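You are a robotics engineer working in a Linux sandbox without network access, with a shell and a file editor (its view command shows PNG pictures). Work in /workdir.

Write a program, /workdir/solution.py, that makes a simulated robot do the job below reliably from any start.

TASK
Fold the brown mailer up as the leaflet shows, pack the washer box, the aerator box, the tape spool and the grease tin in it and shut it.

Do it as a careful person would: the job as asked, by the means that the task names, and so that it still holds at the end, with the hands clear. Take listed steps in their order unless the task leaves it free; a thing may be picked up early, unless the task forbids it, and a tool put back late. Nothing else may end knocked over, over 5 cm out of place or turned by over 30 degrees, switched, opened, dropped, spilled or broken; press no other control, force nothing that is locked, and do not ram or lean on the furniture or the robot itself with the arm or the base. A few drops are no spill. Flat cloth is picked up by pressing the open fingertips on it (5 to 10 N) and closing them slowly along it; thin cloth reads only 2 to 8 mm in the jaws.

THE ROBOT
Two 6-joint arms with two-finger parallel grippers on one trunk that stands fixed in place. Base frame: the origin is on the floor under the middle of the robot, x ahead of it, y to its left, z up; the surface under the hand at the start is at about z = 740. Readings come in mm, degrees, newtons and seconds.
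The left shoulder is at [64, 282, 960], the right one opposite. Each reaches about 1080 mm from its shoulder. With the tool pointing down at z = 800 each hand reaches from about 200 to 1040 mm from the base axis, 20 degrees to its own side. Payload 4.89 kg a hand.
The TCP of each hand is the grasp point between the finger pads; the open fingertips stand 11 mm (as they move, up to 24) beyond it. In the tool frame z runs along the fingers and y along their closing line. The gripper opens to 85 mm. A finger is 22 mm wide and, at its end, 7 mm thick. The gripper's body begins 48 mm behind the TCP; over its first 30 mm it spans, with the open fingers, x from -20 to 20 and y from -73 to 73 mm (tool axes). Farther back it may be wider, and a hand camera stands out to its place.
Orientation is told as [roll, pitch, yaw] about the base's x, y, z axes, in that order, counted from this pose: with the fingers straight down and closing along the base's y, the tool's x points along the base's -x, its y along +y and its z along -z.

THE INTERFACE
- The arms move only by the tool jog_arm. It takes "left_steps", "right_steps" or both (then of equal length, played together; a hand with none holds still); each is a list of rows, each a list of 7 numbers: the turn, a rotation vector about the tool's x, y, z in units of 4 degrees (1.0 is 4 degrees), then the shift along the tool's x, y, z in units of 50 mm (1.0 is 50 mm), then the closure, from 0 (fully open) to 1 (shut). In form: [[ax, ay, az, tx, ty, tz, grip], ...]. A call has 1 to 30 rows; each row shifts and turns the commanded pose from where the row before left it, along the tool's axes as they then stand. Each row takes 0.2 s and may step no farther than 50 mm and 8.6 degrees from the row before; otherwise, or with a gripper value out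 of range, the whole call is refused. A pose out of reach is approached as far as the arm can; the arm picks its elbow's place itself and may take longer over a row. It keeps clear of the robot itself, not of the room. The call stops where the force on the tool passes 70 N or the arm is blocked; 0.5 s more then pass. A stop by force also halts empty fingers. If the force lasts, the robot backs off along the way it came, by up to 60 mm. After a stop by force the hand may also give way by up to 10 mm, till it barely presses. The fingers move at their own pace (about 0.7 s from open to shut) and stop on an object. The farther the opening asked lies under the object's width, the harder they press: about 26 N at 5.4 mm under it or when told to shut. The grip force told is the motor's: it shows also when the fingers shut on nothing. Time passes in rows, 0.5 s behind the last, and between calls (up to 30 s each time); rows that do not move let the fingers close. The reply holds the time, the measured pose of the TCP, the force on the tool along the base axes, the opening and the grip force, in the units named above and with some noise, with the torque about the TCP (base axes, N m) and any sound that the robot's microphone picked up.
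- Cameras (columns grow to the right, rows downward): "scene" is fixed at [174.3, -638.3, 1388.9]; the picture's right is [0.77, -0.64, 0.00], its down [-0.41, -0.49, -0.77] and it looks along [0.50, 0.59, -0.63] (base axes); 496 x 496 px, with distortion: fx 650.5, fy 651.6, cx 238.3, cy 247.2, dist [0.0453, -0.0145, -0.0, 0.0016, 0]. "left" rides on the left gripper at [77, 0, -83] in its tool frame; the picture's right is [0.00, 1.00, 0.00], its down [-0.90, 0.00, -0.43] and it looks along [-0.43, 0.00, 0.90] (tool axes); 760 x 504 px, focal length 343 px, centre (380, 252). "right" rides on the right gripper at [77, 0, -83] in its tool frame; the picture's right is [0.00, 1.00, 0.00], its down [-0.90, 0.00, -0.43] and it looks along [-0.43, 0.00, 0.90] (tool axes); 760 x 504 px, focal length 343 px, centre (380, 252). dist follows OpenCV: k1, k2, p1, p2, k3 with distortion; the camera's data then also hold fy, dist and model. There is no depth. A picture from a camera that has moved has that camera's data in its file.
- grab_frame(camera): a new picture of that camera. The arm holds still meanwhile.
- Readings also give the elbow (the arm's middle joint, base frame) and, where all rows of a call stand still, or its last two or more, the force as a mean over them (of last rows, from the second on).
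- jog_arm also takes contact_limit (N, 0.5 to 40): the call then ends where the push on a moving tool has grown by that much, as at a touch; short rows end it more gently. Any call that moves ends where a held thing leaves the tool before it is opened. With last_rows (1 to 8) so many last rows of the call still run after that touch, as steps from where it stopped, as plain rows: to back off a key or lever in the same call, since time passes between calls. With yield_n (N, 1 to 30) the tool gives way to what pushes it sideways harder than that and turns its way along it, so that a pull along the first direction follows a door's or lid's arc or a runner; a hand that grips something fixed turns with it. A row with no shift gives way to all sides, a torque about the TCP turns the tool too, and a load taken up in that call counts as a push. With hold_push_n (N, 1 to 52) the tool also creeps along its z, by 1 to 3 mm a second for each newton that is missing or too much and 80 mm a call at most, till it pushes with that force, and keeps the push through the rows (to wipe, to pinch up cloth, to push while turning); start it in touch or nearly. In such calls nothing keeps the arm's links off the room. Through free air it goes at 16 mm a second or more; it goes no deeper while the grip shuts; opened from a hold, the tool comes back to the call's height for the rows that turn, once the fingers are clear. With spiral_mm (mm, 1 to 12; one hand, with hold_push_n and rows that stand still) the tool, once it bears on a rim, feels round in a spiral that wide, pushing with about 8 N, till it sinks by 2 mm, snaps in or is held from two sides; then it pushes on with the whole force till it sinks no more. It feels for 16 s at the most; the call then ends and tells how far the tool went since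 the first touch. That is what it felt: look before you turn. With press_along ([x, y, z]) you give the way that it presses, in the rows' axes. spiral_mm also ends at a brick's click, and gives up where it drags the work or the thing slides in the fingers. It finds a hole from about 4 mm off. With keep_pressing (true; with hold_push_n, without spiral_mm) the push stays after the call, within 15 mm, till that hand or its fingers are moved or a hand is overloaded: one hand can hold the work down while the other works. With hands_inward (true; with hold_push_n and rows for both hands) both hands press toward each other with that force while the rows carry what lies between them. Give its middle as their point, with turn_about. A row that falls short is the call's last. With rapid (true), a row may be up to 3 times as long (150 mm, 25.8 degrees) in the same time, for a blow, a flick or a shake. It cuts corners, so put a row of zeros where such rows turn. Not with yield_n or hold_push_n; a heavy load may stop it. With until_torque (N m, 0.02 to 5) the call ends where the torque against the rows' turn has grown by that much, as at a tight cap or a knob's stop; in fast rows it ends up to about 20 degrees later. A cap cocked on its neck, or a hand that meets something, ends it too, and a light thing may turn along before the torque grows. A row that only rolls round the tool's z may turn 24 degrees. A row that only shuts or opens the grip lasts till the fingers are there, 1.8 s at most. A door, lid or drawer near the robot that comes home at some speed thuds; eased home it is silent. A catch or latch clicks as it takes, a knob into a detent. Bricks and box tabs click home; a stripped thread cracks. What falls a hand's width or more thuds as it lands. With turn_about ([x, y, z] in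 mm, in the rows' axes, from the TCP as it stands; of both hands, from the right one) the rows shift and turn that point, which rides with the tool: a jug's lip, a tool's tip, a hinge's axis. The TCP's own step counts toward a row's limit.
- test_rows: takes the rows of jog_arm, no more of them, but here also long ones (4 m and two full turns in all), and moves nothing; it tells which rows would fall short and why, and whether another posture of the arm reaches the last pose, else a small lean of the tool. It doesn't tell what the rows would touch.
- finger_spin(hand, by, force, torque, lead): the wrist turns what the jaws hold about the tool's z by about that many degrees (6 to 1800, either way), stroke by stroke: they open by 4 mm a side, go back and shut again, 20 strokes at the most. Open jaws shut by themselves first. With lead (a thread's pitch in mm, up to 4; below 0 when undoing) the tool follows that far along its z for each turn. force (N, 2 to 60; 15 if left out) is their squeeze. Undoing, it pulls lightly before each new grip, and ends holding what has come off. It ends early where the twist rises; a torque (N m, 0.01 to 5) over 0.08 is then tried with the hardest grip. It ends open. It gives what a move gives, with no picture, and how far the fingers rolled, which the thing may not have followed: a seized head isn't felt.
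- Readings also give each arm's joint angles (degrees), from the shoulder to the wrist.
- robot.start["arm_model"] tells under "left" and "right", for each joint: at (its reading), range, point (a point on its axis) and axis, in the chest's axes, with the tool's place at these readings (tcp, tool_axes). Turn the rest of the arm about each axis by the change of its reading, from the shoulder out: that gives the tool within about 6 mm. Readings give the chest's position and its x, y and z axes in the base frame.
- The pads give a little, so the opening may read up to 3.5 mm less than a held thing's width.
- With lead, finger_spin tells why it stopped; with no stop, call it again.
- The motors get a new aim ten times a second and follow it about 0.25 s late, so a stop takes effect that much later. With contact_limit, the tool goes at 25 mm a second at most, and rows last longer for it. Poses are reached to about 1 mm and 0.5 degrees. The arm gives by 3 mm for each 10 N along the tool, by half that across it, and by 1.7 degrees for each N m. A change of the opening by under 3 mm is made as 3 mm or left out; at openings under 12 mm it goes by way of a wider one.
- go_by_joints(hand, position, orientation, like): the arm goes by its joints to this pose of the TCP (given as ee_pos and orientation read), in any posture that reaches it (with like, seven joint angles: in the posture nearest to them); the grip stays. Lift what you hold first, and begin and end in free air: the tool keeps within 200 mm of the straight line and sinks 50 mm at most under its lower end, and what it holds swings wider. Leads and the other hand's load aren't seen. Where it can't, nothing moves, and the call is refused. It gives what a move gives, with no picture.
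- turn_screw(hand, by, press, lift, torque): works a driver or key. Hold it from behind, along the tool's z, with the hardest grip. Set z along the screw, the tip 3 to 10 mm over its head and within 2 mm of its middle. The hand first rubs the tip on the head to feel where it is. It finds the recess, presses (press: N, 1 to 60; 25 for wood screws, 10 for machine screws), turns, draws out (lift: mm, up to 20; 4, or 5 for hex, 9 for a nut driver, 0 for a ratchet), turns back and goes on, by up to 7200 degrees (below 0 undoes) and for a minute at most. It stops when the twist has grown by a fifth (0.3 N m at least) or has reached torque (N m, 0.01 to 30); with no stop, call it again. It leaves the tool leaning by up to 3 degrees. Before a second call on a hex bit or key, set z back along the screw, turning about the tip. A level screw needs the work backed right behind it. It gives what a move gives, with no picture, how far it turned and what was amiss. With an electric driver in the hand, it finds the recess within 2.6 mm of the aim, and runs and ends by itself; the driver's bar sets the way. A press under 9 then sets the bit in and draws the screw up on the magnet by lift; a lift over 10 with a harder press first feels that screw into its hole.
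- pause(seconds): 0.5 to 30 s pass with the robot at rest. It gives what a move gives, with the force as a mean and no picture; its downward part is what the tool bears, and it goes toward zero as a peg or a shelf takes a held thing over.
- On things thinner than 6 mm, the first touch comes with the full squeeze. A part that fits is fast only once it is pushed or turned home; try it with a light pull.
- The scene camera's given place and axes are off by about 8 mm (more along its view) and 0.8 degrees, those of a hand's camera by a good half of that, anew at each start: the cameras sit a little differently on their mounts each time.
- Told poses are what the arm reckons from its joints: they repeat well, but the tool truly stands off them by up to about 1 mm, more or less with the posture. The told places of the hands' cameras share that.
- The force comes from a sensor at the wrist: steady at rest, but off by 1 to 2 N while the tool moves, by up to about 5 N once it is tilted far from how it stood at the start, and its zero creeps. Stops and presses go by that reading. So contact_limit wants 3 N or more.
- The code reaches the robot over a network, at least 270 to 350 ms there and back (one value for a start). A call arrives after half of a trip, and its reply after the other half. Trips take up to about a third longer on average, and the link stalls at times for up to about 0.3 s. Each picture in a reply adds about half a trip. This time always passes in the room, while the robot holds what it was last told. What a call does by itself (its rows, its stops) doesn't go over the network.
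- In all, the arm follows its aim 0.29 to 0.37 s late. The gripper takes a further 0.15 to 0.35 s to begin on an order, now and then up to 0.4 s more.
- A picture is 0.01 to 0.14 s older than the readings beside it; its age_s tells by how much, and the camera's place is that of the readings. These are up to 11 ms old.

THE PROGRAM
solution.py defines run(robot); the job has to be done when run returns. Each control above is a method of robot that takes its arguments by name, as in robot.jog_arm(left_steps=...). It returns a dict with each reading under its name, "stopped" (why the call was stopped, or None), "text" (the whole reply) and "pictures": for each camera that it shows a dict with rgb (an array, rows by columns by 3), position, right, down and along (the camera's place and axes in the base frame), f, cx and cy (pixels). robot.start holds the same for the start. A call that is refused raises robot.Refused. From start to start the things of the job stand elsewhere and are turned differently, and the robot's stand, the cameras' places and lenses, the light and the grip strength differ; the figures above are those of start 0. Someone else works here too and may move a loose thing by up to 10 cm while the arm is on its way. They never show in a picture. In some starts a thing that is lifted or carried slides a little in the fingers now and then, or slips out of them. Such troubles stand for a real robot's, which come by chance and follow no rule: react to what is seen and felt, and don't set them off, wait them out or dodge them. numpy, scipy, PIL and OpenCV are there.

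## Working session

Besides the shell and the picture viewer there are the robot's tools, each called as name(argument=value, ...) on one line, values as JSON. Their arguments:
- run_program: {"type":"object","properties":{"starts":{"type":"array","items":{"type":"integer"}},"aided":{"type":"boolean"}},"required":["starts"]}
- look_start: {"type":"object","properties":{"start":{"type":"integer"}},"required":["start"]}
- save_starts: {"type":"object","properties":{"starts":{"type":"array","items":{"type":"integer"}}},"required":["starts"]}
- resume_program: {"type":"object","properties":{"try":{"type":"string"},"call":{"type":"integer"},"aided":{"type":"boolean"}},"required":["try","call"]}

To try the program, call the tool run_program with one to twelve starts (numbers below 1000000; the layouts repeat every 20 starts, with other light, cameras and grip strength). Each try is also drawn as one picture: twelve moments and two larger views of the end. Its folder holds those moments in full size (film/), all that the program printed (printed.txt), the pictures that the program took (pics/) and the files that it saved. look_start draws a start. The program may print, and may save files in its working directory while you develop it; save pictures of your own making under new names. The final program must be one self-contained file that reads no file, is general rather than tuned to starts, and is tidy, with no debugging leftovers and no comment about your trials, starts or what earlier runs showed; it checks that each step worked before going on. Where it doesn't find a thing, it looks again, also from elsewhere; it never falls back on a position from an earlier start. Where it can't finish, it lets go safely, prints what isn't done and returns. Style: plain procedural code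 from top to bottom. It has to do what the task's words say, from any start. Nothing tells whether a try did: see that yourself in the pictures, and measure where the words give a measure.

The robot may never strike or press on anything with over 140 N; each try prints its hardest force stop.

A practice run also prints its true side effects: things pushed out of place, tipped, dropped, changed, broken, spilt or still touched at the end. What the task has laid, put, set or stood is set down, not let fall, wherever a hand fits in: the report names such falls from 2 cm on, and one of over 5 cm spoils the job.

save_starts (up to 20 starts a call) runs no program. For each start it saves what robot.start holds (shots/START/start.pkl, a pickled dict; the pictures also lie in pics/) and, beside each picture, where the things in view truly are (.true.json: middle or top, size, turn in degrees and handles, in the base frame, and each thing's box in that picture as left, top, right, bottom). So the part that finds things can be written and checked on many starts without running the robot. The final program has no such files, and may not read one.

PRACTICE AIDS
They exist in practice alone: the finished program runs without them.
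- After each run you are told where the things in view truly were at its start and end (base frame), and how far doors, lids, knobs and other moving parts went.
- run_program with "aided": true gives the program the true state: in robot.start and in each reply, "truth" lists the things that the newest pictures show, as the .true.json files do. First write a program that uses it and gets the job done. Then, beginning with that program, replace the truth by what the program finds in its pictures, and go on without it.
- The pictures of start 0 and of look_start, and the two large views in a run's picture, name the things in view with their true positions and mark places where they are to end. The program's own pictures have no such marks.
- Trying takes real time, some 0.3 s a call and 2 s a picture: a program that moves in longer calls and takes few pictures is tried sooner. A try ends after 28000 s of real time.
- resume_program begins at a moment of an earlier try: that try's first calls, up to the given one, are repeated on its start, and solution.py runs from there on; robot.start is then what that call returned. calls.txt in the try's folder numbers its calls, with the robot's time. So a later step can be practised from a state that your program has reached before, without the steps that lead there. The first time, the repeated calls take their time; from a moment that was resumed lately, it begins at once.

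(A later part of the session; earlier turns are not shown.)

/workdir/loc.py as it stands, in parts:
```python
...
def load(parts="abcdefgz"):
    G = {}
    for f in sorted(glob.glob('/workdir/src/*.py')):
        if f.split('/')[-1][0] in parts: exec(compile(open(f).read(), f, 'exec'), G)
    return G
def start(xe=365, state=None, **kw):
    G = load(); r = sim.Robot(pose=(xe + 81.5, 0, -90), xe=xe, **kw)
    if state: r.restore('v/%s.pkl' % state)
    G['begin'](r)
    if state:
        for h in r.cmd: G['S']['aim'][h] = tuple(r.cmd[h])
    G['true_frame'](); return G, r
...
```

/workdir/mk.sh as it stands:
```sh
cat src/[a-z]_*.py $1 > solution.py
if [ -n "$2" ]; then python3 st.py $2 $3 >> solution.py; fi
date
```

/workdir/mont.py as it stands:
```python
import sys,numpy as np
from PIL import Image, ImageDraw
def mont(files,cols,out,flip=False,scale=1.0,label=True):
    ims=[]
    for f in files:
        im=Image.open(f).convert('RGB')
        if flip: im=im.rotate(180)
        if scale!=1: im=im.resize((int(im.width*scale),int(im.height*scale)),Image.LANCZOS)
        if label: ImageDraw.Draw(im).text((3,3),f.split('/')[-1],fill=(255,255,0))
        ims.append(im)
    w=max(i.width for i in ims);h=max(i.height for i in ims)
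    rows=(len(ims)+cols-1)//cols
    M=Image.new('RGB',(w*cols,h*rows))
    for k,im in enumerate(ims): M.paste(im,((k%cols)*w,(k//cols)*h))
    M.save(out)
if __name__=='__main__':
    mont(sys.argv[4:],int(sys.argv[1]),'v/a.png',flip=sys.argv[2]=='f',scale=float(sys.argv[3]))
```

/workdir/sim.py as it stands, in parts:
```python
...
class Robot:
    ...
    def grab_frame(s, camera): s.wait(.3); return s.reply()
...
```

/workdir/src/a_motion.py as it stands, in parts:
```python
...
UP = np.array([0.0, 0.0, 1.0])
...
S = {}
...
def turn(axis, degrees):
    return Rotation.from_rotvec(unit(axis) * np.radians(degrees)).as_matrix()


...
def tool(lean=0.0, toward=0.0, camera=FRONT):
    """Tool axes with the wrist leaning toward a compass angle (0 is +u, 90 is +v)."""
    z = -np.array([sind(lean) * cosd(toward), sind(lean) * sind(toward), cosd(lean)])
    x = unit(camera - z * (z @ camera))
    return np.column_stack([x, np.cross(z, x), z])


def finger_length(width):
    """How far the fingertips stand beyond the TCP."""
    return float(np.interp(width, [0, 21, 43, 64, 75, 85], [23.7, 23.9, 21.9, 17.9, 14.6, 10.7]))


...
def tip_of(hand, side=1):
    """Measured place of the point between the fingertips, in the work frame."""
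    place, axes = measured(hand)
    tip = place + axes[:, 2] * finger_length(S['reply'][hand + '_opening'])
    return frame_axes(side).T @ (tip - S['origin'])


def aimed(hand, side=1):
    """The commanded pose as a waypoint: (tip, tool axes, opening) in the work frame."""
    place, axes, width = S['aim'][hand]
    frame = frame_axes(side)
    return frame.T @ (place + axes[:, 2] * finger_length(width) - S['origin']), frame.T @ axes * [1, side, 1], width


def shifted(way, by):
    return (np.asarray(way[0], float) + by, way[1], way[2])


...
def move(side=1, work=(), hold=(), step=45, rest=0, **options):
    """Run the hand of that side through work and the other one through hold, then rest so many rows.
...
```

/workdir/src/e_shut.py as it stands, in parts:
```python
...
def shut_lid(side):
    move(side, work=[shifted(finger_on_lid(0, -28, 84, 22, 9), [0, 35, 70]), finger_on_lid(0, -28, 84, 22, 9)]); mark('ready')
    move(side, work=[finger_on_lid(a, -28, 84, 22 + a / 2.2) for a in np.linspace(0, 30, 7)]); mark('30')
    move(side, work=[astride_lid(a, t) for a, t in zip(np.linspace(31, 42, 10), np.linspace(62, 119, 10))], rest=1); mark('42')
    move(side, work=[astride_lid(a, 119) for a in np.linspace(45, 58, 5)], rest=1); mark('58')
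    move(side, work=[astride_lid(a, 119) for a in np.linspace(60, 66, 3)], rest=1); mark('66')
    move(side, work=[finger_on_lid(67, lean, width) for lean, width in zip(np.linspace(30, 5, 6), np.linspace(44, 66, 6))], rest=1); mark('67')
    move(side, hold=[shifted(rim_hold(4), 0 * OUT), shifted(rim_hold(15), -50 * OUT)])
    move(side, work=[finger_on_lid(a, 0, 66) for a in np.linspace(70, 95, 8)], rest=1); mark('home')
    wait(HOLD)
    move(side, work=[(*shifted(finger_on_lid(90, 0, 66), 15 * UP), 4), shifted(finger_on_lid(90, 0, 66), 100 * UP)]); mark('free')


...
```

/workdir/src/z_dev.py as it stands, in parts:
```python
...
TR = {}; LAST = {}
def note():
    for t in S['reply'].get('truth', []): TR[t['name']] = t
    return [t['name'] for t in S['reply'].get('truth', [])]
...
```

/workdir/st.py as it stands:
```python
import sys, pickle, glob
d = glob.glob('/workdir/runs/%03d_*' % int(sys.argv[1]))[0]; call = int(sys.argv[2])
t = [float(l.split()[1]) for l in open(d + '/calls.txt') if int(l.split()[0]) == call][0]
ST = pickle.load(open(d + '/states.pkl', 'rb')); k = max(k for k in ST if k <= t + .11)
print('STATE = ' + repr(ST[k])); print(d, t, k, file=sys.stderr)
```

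resume_program(try="025_start14", call=124, aided=true)

```text
start 14: the program ran to its end; ended at 550 s after 91 calls; force stops 0; side effects: none; picture: runs/026_start14/film.png
truly, at the start (base frame, mm): brown mailer middle [521.0, 36.0, 741.0], turned -84.0 degrees; washer box middle [528.0, 307.0, 749.0], turned -152.0 degrees; brown mailer inside top [525.0, 37.0, 743.0], turned -84.0 degrees; aerator box middle [674.0, -140.0, 749.0], turned -18.0 degrees; tape spool middle [753.0, 242.0, 748.0], turned -133.0 degrees; grease tin middle [483.0, -329.0, 748.0], turned -41.0 degrees; brown mailer right inner wall middle [541.0, -152.0, 741.0], turned to 0.0 degrees (shut 90.0, open 0.0); brown mailer right wall top middle [537.0, -118.0, 741.0], turned to 0.0 degrees (shut 90.0, open 0.0); brown mailer right outer wall middle [534.0, -83.0, 741.0], turned to -0.0 degrees (shut 90.0, open 0.0); brown mailer right front ear middle [446.0, -82.0, 741.0], turned to -0.0 degrees (shut 90.0, open 0.0); brown mailer right back ear middle [619.0, -64.0, 741.0], turned to 0.0 degrees (shut 90.0, open 0.0); brown mailer right lid wing middle [705.0, -45.0, 741.0], turned to 0.0 degrees (shut 90.0, open 0.0); brown mailer front wall middle [433.0, 27.0, 741.0], turned to 0.0 degrees (shut 90.0, open 0.0); brown mailer left lid wing middle [683.0, 155.0, 741.0], turned to 0.0 degrees (shut 90.0, open 0.0); brown mailer left inner wall middle [500.0, 224.0, 741.0], turned to 0.0 degrees (shut 90.0, open 0.0); brown mailer back wall middle [608.0, 46.0, 741.0], turned to -0.0 degrees (shut 90.0, open 0.0)
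truly, at the end (base frame, mm): brown mailer left wall top middle [536.0, 81.0, 804.0], turned to 90.5 degrees (shut 90.0, open 0.0); brown mailer left outer wall middle [537.0, 84.0, 773.0], turned to 89.6 degrees (shut 90.0, open 0.0); brown mailer left inner wall middle [534.0, 78.0, 773.0], turned to 88.9 degrees (shut 90.0, open 0.0); brown mailer left lid wing middle [532.0, 72.0, 779.0], turned to 94.6 degrees (shut 90.0, open 0.0); brown mailer lid middle [498.0, 5.0, 802.0], turned to 91.2 degrees (shut 90.0, open 0.0); brown mailer right wall top middle [459.0, -71.0, 804.0], turned to 92.6 degrees (shut 90.0, open 0.0); brown mailer tuck flap middle [449.0, 29.0, 772.0], turned to 88.4 degrees (shut 90.0, open 0.0); brown mailer front wall middle [447.0, 31.0, 773.0], turned to 89.2 degrees (shut 90.0, open 0.0); brown mailer back wall middle [548.0, -20.0, 773.0], turned to 91.2 degrees (shut 90.0, open 0.0); brown mailer right lid wing middle [465.0, -62.0, 779.0], turned to 94.4 degrees (shut 90.0, open 0.0); brown mailer right inner wall middle [461.0, -67.0, 773.0], turned to 86.8 degrees (shut 90.0, open 0.0); brown mailer right outer wall middle [458.0, -74.0, 773.0], turned to 89.6 degrees (shut 90.0, open 0.0); mailer leaflet middle [949.0, 44.0, 873.0], turned -96.0 degrees
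truly, parts that move: brown mailer right inner wall turns from 90 (shut) to 0 (open) degrees: 0 at the start, 0 to 101.8 on the way, 86.8 at the end; brown mailer right wall top turns from 90 (shut) to 0 (open) degrees: 0 at the start, 0 to 94.3 on the way, 92.6 at the end; brown mailer right outer wall turns from 90 (shut) to 0 (open) degrees: -0 at the start, -0 to 90.1 on the way, 89.6 at the end; brown mailer right front ear turns from 90 (shut) to 0 (open) degrees: -0 at the start, -0 to 89.6 on the way, 89.5 at the end; brown mailer right back ear turns from 90 (shut) to 0 (open) degrees: 0 at the start, 0 to 89.6 on the way, 89.5 at the end; brown mailer right lid wing turns from 90 (shut) to 0 (open) degrees: 0 at the start, 0 to 161.6 on the way, 94.4 at the end; brown mailer front wall turns from 90 (shut) to 0 (open) degrees: 0 at the start, 0 to 90.5 on the way, 89.2 at the end; brown mailer left lid wing turns from 90 (shut) to 0 (open) degrees: 0 at the start, -0.1 to 162.2 on the way, 94.6 at the end
317.4 snap washer box LBE=90 LOW=90 LWT=91 L=2 RIW=86 ROW=90 RWT=93 | 0 0 y0.0 t0
325.7 gripped 58.0 LIW=89 | 0 0 y0.0 t0
330.3 over     lF[-0 -2 0]e1 BW=89 FW=90 | 0 0 y0.0 t0
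332.2 down      | 0 0 y0.0 t0
333.8 let go    | 0 0 y0.0 t0
340.8 snap aerator box  | 0 0 y0.0 t0
349.0 gripped 49.9  | 0 0 y0.0 t0
356.0 over      | 0 0 y0.0 t0
358.0 down      | 0 0 y0.0 t0
359.6 let go    | 0 0 y0.0 t0
367.0 snap tape spool  | 0 0 y0.0 t0
373.4 gripped 49.6  | 0 0 y0.0 t0
378.2 over      | 0 0 y0.0 t0
380.2 down      | 0 0 y0.0 t0
381.7 let go    | 0 0 y0.0 t0
388.6 snap grease tin  | 0 0 y0.0 t0
395.1 gripped 41.5  | 0 0 y0.0 t0
398.8 over      | 0 0 y0.0 t0
400.8 down      | 0 0 y0.0 t0
402.4 let go    | 0 0 y0.0 t0
410.3 snap     rF[2 -0 -1]e1  | 0 0 y0.0 t0
[('wash', [-38.0, 28.0, 12.0], -93.0), ('aera', [37.0, 29.0, 12.0], -92.0), ('tape', [37.0, -17.0, 11.0], -131.0), ('grea', [-39.0, -20.0, 11.0], -38.0)]
421.4 steady 2.9 lF[-1 -2 11]e6  | 0 0 y0.0 t0
430.0 over     lF[-1 -1 10]e6 rF[1 1 -2]e1 L=-3 RLW=162 | 0 0 y0.0 t0
439.9 free     lF[-1 -1 10]e6 L=-1 RLW=94 | -0 1 y0.0 t0
453.1 steady 2.9 rF[3 -3 12]e4  | 0 -1 y0.0 t0
456.8 swivelled rF[2 -1 11]e4  | 0 -1 y0.0 t0
465.2 pinched 2.9 lF[-1 3 -5]e2 rF[2 -1 11]e4 L=2 | -0 -1 y0.0 t0
469.8 over     lF[-1 2 -5]e2 rF[2 -1 11]e4 TF=114 | 0 0 y0.0 t1
472.0 back     lF[-0 3 -5]e2 rF[1 -1 12]e4 TF=70 | 0 0 y0.0 t0
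474.9 free     lF[-0 3 -5]e2 rF[3 1 11]e4  | -1 -0 y0.0 t0
483.1 over     lF[0 0 -4]e2 rF[0 0 10]e4 LLW=162 L=-4 TF=60 | -1 -0 y0.0 t0
492.7 free     lF[-0 2 -3]e2 rF[1 0 11]e4 L=-1 | -1 -0 y0.0 t0
497.5 rim      lF[-1 4 4]e3 rF[1 0 10]e4 LLW=95 | -1 -0 y0.0 t0
508.0 30       lF[-1 4 5]e3 rF[2 3 3]e1 BW=91 L=26 | 0 0 y0.0 t0
511.8 42       lF[-0 4 4]e3 rF[-1 1 4]e1 L=38 TF=120 | -0 -1 y-1.0 t0
514.0 58       lF[-0 4 4]e3 rF[-1 1 2]e1 L=55 | -0 -1 y-1.0 t0
515.7 66       lF[-0 4 4]e3 rF[-1 1 2]e1 L=63 | -0 -1 y-1.0 t0
518.1 67       lF[-1 3 4]e3 rF[0 4 2]e1 TF=105 | -0 -2 y-1.0 t0
522.5 home     lF[-0 4 -6]e2 rF[2 1 8]e2 L=91 TF=88 | -0 -2 y-1.0 t0
533.8 free     lF[-0 3 -5]e2  | -0 -2 y-1.0 t0
533.8 snap     lF[-0 3 -5]e2 LFE=90 RFE=90 | -0 -2 y-1.0 t0
533.8 snap     lF[-0 3 -5]e2  | -0 -2 y-1.0 t0
538.2 snap     lF[-0 3 -6]e2  | -0 -2 y-1.0 t0
549.6 end      lF[-0 3 -5]e2  | -0 -2 y-1.0 t0
```

```bash
cd /workdir; ls runs/026_start14/pics/*.png; python3 mont.py 3 n 0.7 $(ls runs/026_start14/pics/*.png | tail -8)
```

```text
runs/026_start14/pics/163_scene.png
runs/026_start14/pics/164_left.png
runs/026_start14/pics/165_right.png
runs/026_start14/pics/168_left.png
runs/026_start14/pics/179_right.png
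runs/026_start14/pics/191_left.png
runs/026_start14/pics/202_right.png
runs/026_start14/pics/213_right.png
runs/026_start14/pics/259_right.png
runs/026_start14/pics/260_left.png
runs/026_start14/pics/262_right.png
```

View /workdir/v/a.png

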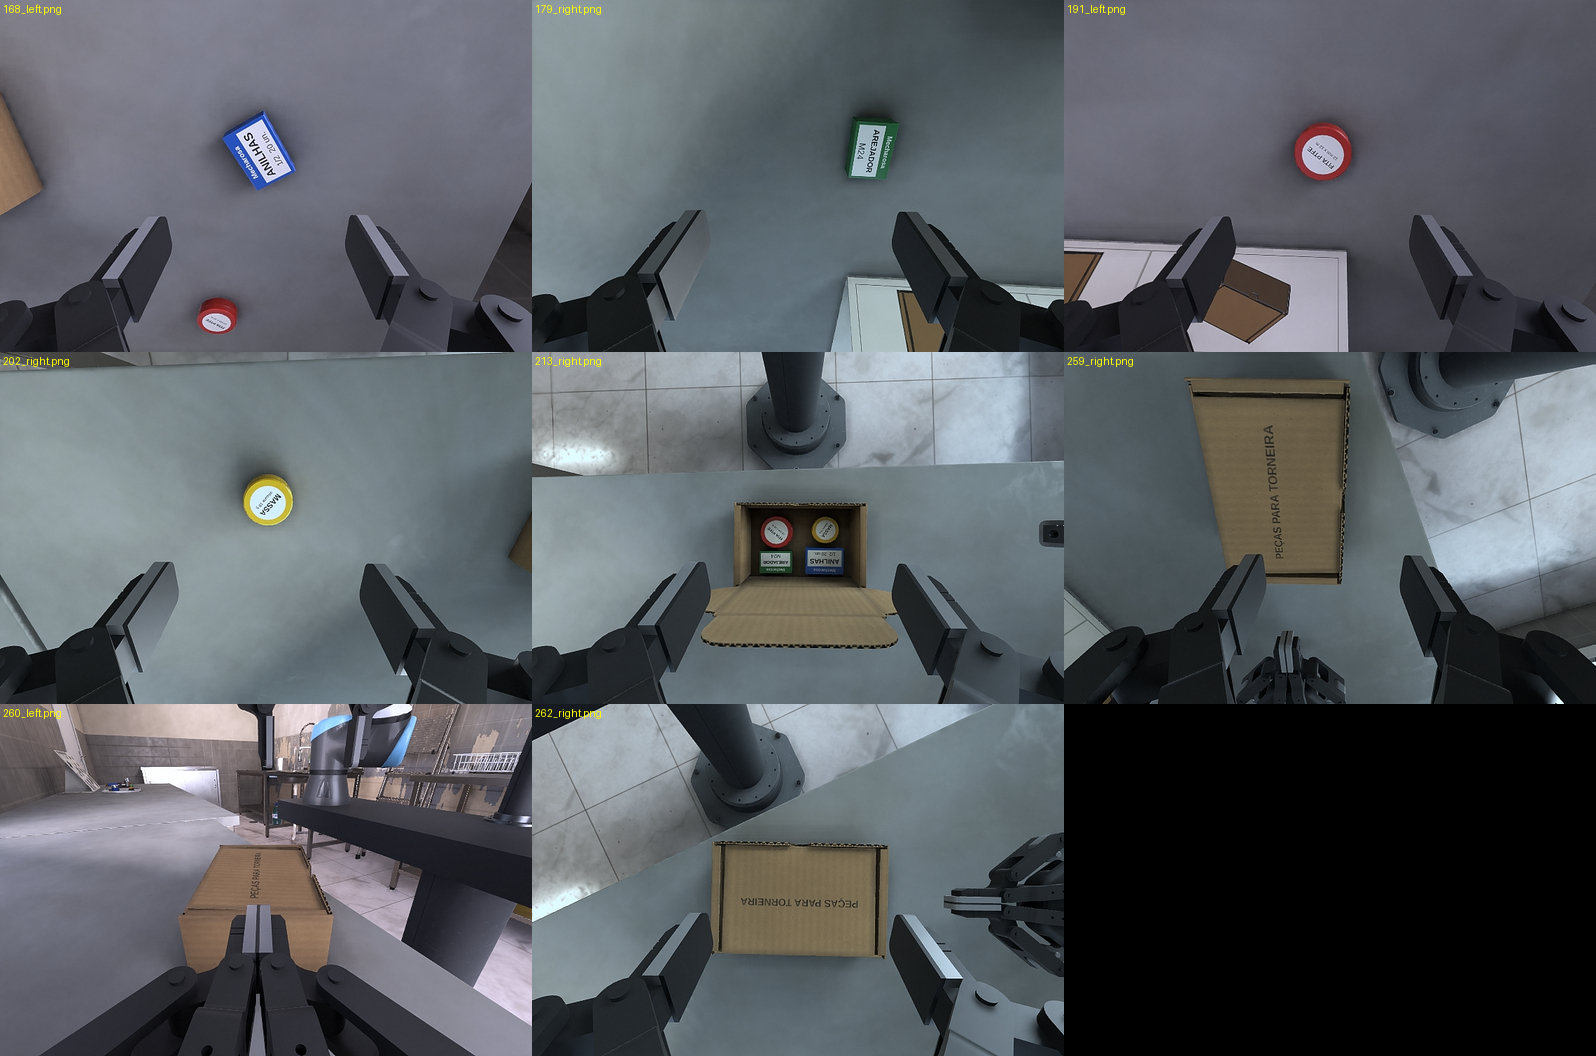

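```bash
cd /workdir; sed -i 's/np.linspace(60, 66, 3)/np.linspace(60, 69, 4)/; s/finger_on_lid(67, lean, width)/finger_on_lid(70, lean, width)/; s/np.linspace(70, 95, 8)/np.linspace(73, 95, 7)/' src/e_shut.py; cp -r src /workdir/src_v1; python3 - <<'EOF'
import json,glob,pickle,numpy as np
names=set()
for s in range(20):
    T={}
    for f in sorted(glob.glob('shots/%d/pics/*.true.json'%s)):
        d=json.load(open(f))
        for t in (d if isinstance(d,list) else d.get('things',d)): T[t['name']]=t
    names|=set(T)
    st=pickle.load(open('shots/%d/start.pkl'%s,'rb'))
    def p(n): 
        return '(%4d %4d %4d)'%(T[n]['centre'][0],T[n]['centre'][1],T[n]['yaw']) if n in T else ' '*16
    print('%2d'%s,*[p(n) for n in ('brown mailer','mailer leaflet','washer box','tape spool','aerator box','grease tin')],np.round(st['left_ee_pos']).astype(int),np.round(st['right_ee_pos']).astype(int), T.get('brown mailer',{}).get('foot_top_z'), [round(st['pictures'][c]['f']) for c in ('left','right')])
    if s==3: print(T.get('mailer leaflet')); print({k:(v if k!='rgb' else v.shape) for k,v in st['pictures']['left'].items()})
print([n for n in names if 'mailer' not in n])
EOF
python3 mont.py 5 n 0.42 $(for i in $(seq 0 19); do ls shots/$i/pics/*_right.png; done)
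```

```text
 0 ( 657    6 -167)                  ( 642  329   54) ( 737  389  -20) ( 528 -268   67) ( 540 -180 -142) [ 657  303 1036] [ 538 -159 1012] [740.0, 743.0] [343, 343]
 1 ( 659  -92  -46)                  ( 672  330  125) ( 826  315 -116) ( 563 -309 -151) ( 735 -338  155) [ 544  137 1005] [ 617 -241 1068] [740.0, 743.0] [343, 343]
 2 ( 721  132  -14)                  ( 584  259   75) ( 929  355  174) ( 617  -88 -120) ( 664 -362 -175) [ 641  363 1051] [ 576 -152 1000] [740.0, 743.0] [343, 343]
 3 ( 641   78 -102)                  ( 686  454  126) ( 823  238 -137) ( 596 -211 -140) ( 699 -226 -153) [ 642  284 1023] [ 657 -269 1080] [740.0, 743.0] [343, 343]
None
{'position': array([ 564.1,  284.4, 1106.6]), 'right': array([-1.e-03,  1.e+00, -9.e-04]), 'down': array([0.9022, 0.0013, 0.4312]), 'along': array([ 4.312e-01, -4.000e-04, -9.022e-01]), 'f': 342.6, 'cx': 380.0, 'cy': 252.0, 'age_s': 0.029, 'rgb': (504, 760, 3)}
 4 ( 561  174  -91)                  ( 641  497  -82) ( 511  486  -26) ( 718  -67 -122) ( 473 -174  -24) [ 525  365 1039] [ 558  -57 1023] [740.0, 743.0] [343, 343]
 5 ( 505   31  -59)                  ( 501  369 -126) ( 677  360 -164) ( 718 -110  146) ( 663 -360   49) [ 675  360 1004] [ 655 -176 1004] [740.0, 743.0] [343, 343]
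 6 ( 542   30  125)                  ( 525  336  104) ( 399  278  -19) ( 424 -352 -123) ( 591 -259 -134) [ 555  287 1037] [ 563 -235 1000] [740.0, 743.0] [343, 343]
 7 ( 738  195   45)                  ( 648  547  127) ( 878  454   77) ( 798 -259   28) ( 690  -76  -41) [ 592  525 1020] [ 551 -100  983] [740.0, 743.0] [343, 343]
 8 ( 531  -25  -45)                  ( 596  263   40) ( 518  362  -90) ( 522 -269 -148) ( 458 -202  -99) [566 319 999] [ 642 -275 1077] [740.0, 743.0] [343, 343]
 9 ( 591  -40  137)                  ( 819  291  125) ( 612  286  177) ( 606 -364  170) ( 786 -233  -93) [659 267 976] [ 675 -377  974] [740.0, 743.0] [343, 343]
10 ( 620   70 -144)                  ( 549  328  -30) ( 629  294  -91) ( 718 -254  150) ( 626 -455 -115) [ 661  334 1035] [ 532 -175 1078] [740.0, 743.0] [343, 343]
11 ( 555  -45  -95)                  ( 467  215   33) ( 725  304   73) ( 567 -407  -43) ( 737 -257 -108) [ 537  163 1048] [ 628 -375 1079] [740.0, 743.0] [343, 343]
12 ( 504   53 -102)                  ( 623  362  -78) ( 444  403 -138) ( 555 -181 -151) ( 673 -170 -132) [548 308 989] [ 550 -110 1033] [740.0, 743.0] [343, 343]
13 ( 619  -80  -70)                  ( 900  286  -46) ( 577  262 -175) ( 514 -317  -61) ( 487 -392  -83) [ 671  169 1008] [ 630 -345 1050] [740.0, 743.0] [343, 343]
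14 ( 521   36  -84)                  ( 528  307 -152) ( 753  242 -133) ( 674 -140  -18) ( 483 -329  -41) [ 668  385 1068] [ 530 -184 1060] [740.0, 743.0] [343, 343]
15 ( 716  -15 -144)                  ( 745  321  -25) ( 486  167    0) ( 531 -377 -100) ( 547 -254 -137) [ 576  245 1012] [ 618 -244 1043] [740.0, 743.0] [343, 343]
16 ( 566  129   58)                  ( 446  424   69) ( 767  264  -29) ( 649 -339   87) ( 675  -64  107) [ 523  346 1061] [ 590 -152 1068] [740.0, 743.0] [343, 343]
17 ( 554   -9  160)                  ( 394  188  180) ( 616  231   29) ( 660 -338   22) ( 489 -368  -82) [ 584  144 1013] [ 579 -353  975] [740.0, 743.0] [343, 343]
18 ( 599   -7  -19)                  ( 461  253 -115) ( 577  407  152) ( 683 -255  127) ( 516 -382  -56) [612 307 975] [ 652 -353  995] [740.0, 743.0] [343, 343]
19 ( 674   83   96)                  ( 577  338 -124) ( 607  450   45) ( 570 -112   66) ( 678 -216  -86) [ 660  395 1011] [ 615 -151 1020] [740.0, 743.0] [343, 343]
['tape spool', 'aerator box', 'washer box', 'grease tin']
```

View /workdir/v/a.png

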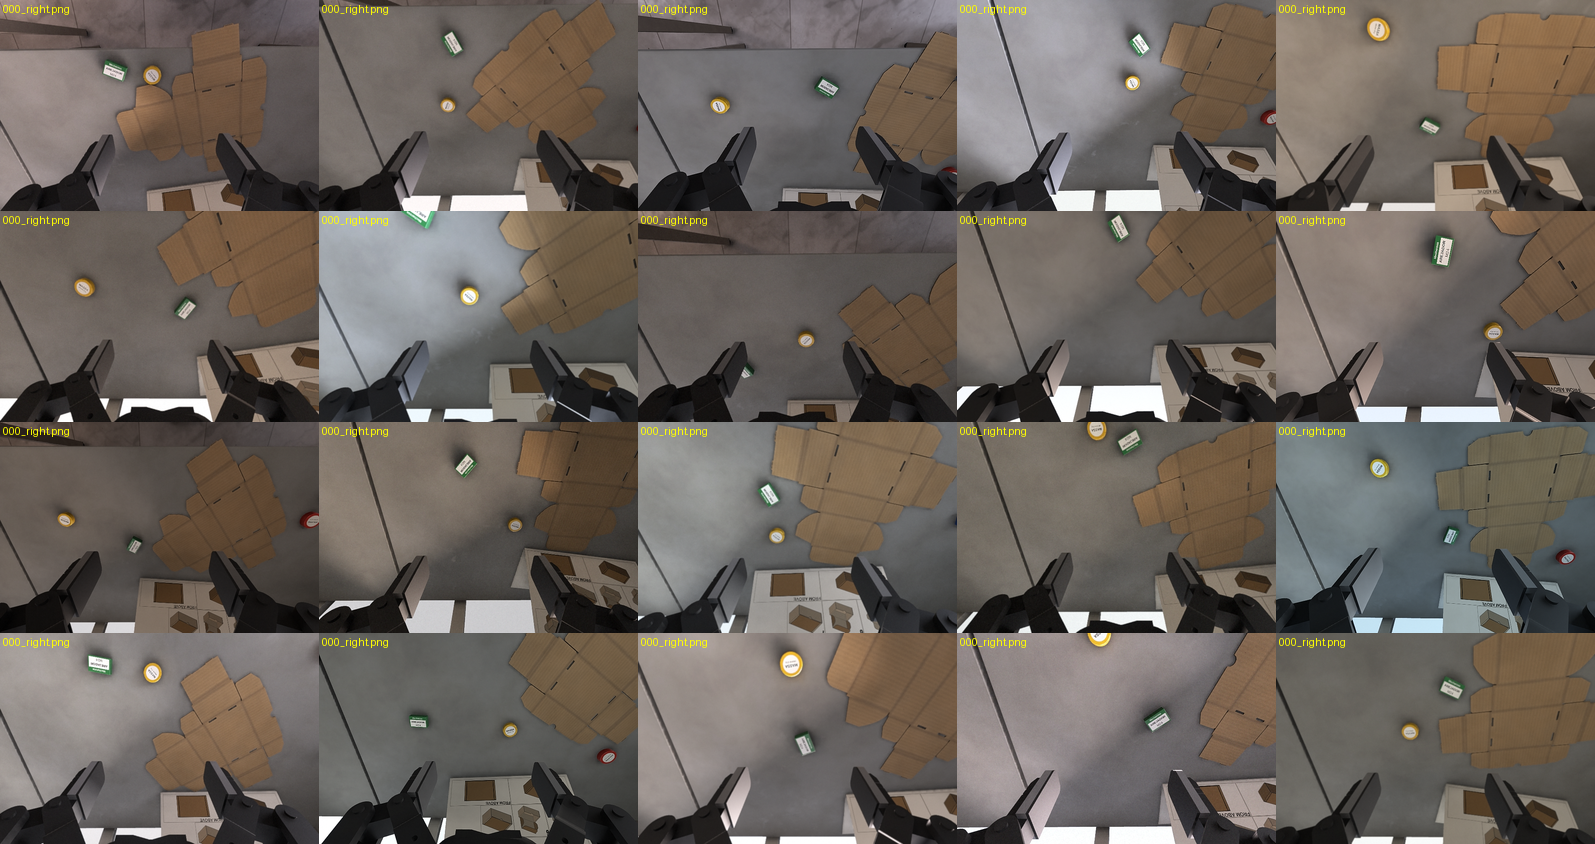

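```bash
cd /workdir; grep -h leaflet -A0 runs/026_start14/pics/*.true.json | head -c 10; python3 - <<'EOF'
import json,glob
for f in glob.glob('/workdir/runs/*/pics/*.true.json')[:0]: print(f)
print(glob.glob('/workdir/runs/026*/pics/*.json')[:4])
EOF
cat > r5.py <<'EOF'
def overhead(x, y, height, yaw=0):
    axes = turn(UP, yaw) @ tool(25.5, 90)
    return (np.array([-y, x, height]) - axes @ [77, 0, -83 - finger_length(85)], axes, 85)
def mirror(w): return w
def main():
    import json
    out = []
    def both(x, y, d, h, yaw):
        move(work=[overhead(x, y - d, h, yaw)], hold=[overhead(x, y + d, h, yaw)])
        for c in ('left', 'right'):
            r = S['robot'].grab_frame(camera=c); S['reply'].update(truth=r['truth']); note()
            out.append(dict(cam=c, pos=S['reply'][c + '_ee_pos'], ori=S['reply'][c + '_orientation']))
    move(work=[shifted(aimed('right'), 60 * UP)], hold=[shifted(aimed('left'), 60 * UP)])
    both(520, 30, 230, 470, 0)
    m = TR['brown mailer']; c = np.array(m['centre']) + turn(UP, m['yaw']) @ [0, 50, 0]
    both(c[0] - 60, c[1], 170, 420, 65)
    both(c[0] + 20, c[1], 170, 420, -65)
    both(c[0] - 120, c[1], 170, 330, 0)
    move(work=[((330, 282, 120), tool(), 0), ((330, 282, -14), tool(), 0)])
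    move(work=[((330, 600, -14), tool(), 0)], contact_limit=4); e = tip_of('right')[1] + 11
    move(work=[shifted(aimed('right'), [0, -20, 0])])
    json.dump(dict(views=out, edge=e, truth=TR), open('data.json', 'w')); print('edge %.1f' % e, TR.get('mailer leaflet'))
EOF
sh mk.sh r5.py
```

```text
['/workdir/runs/026_start14/pics/259_right.json', '/workdir/runs/026_start14/pics/262_right.json', '/workdir/runs/026_start14/pics/163_scene.json', '/workdir/runs/026_start14/pics/202_right.json']
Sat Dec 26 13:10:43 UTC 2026grep: runs/026_start14/pics/*.true.json: No such file or directory
```

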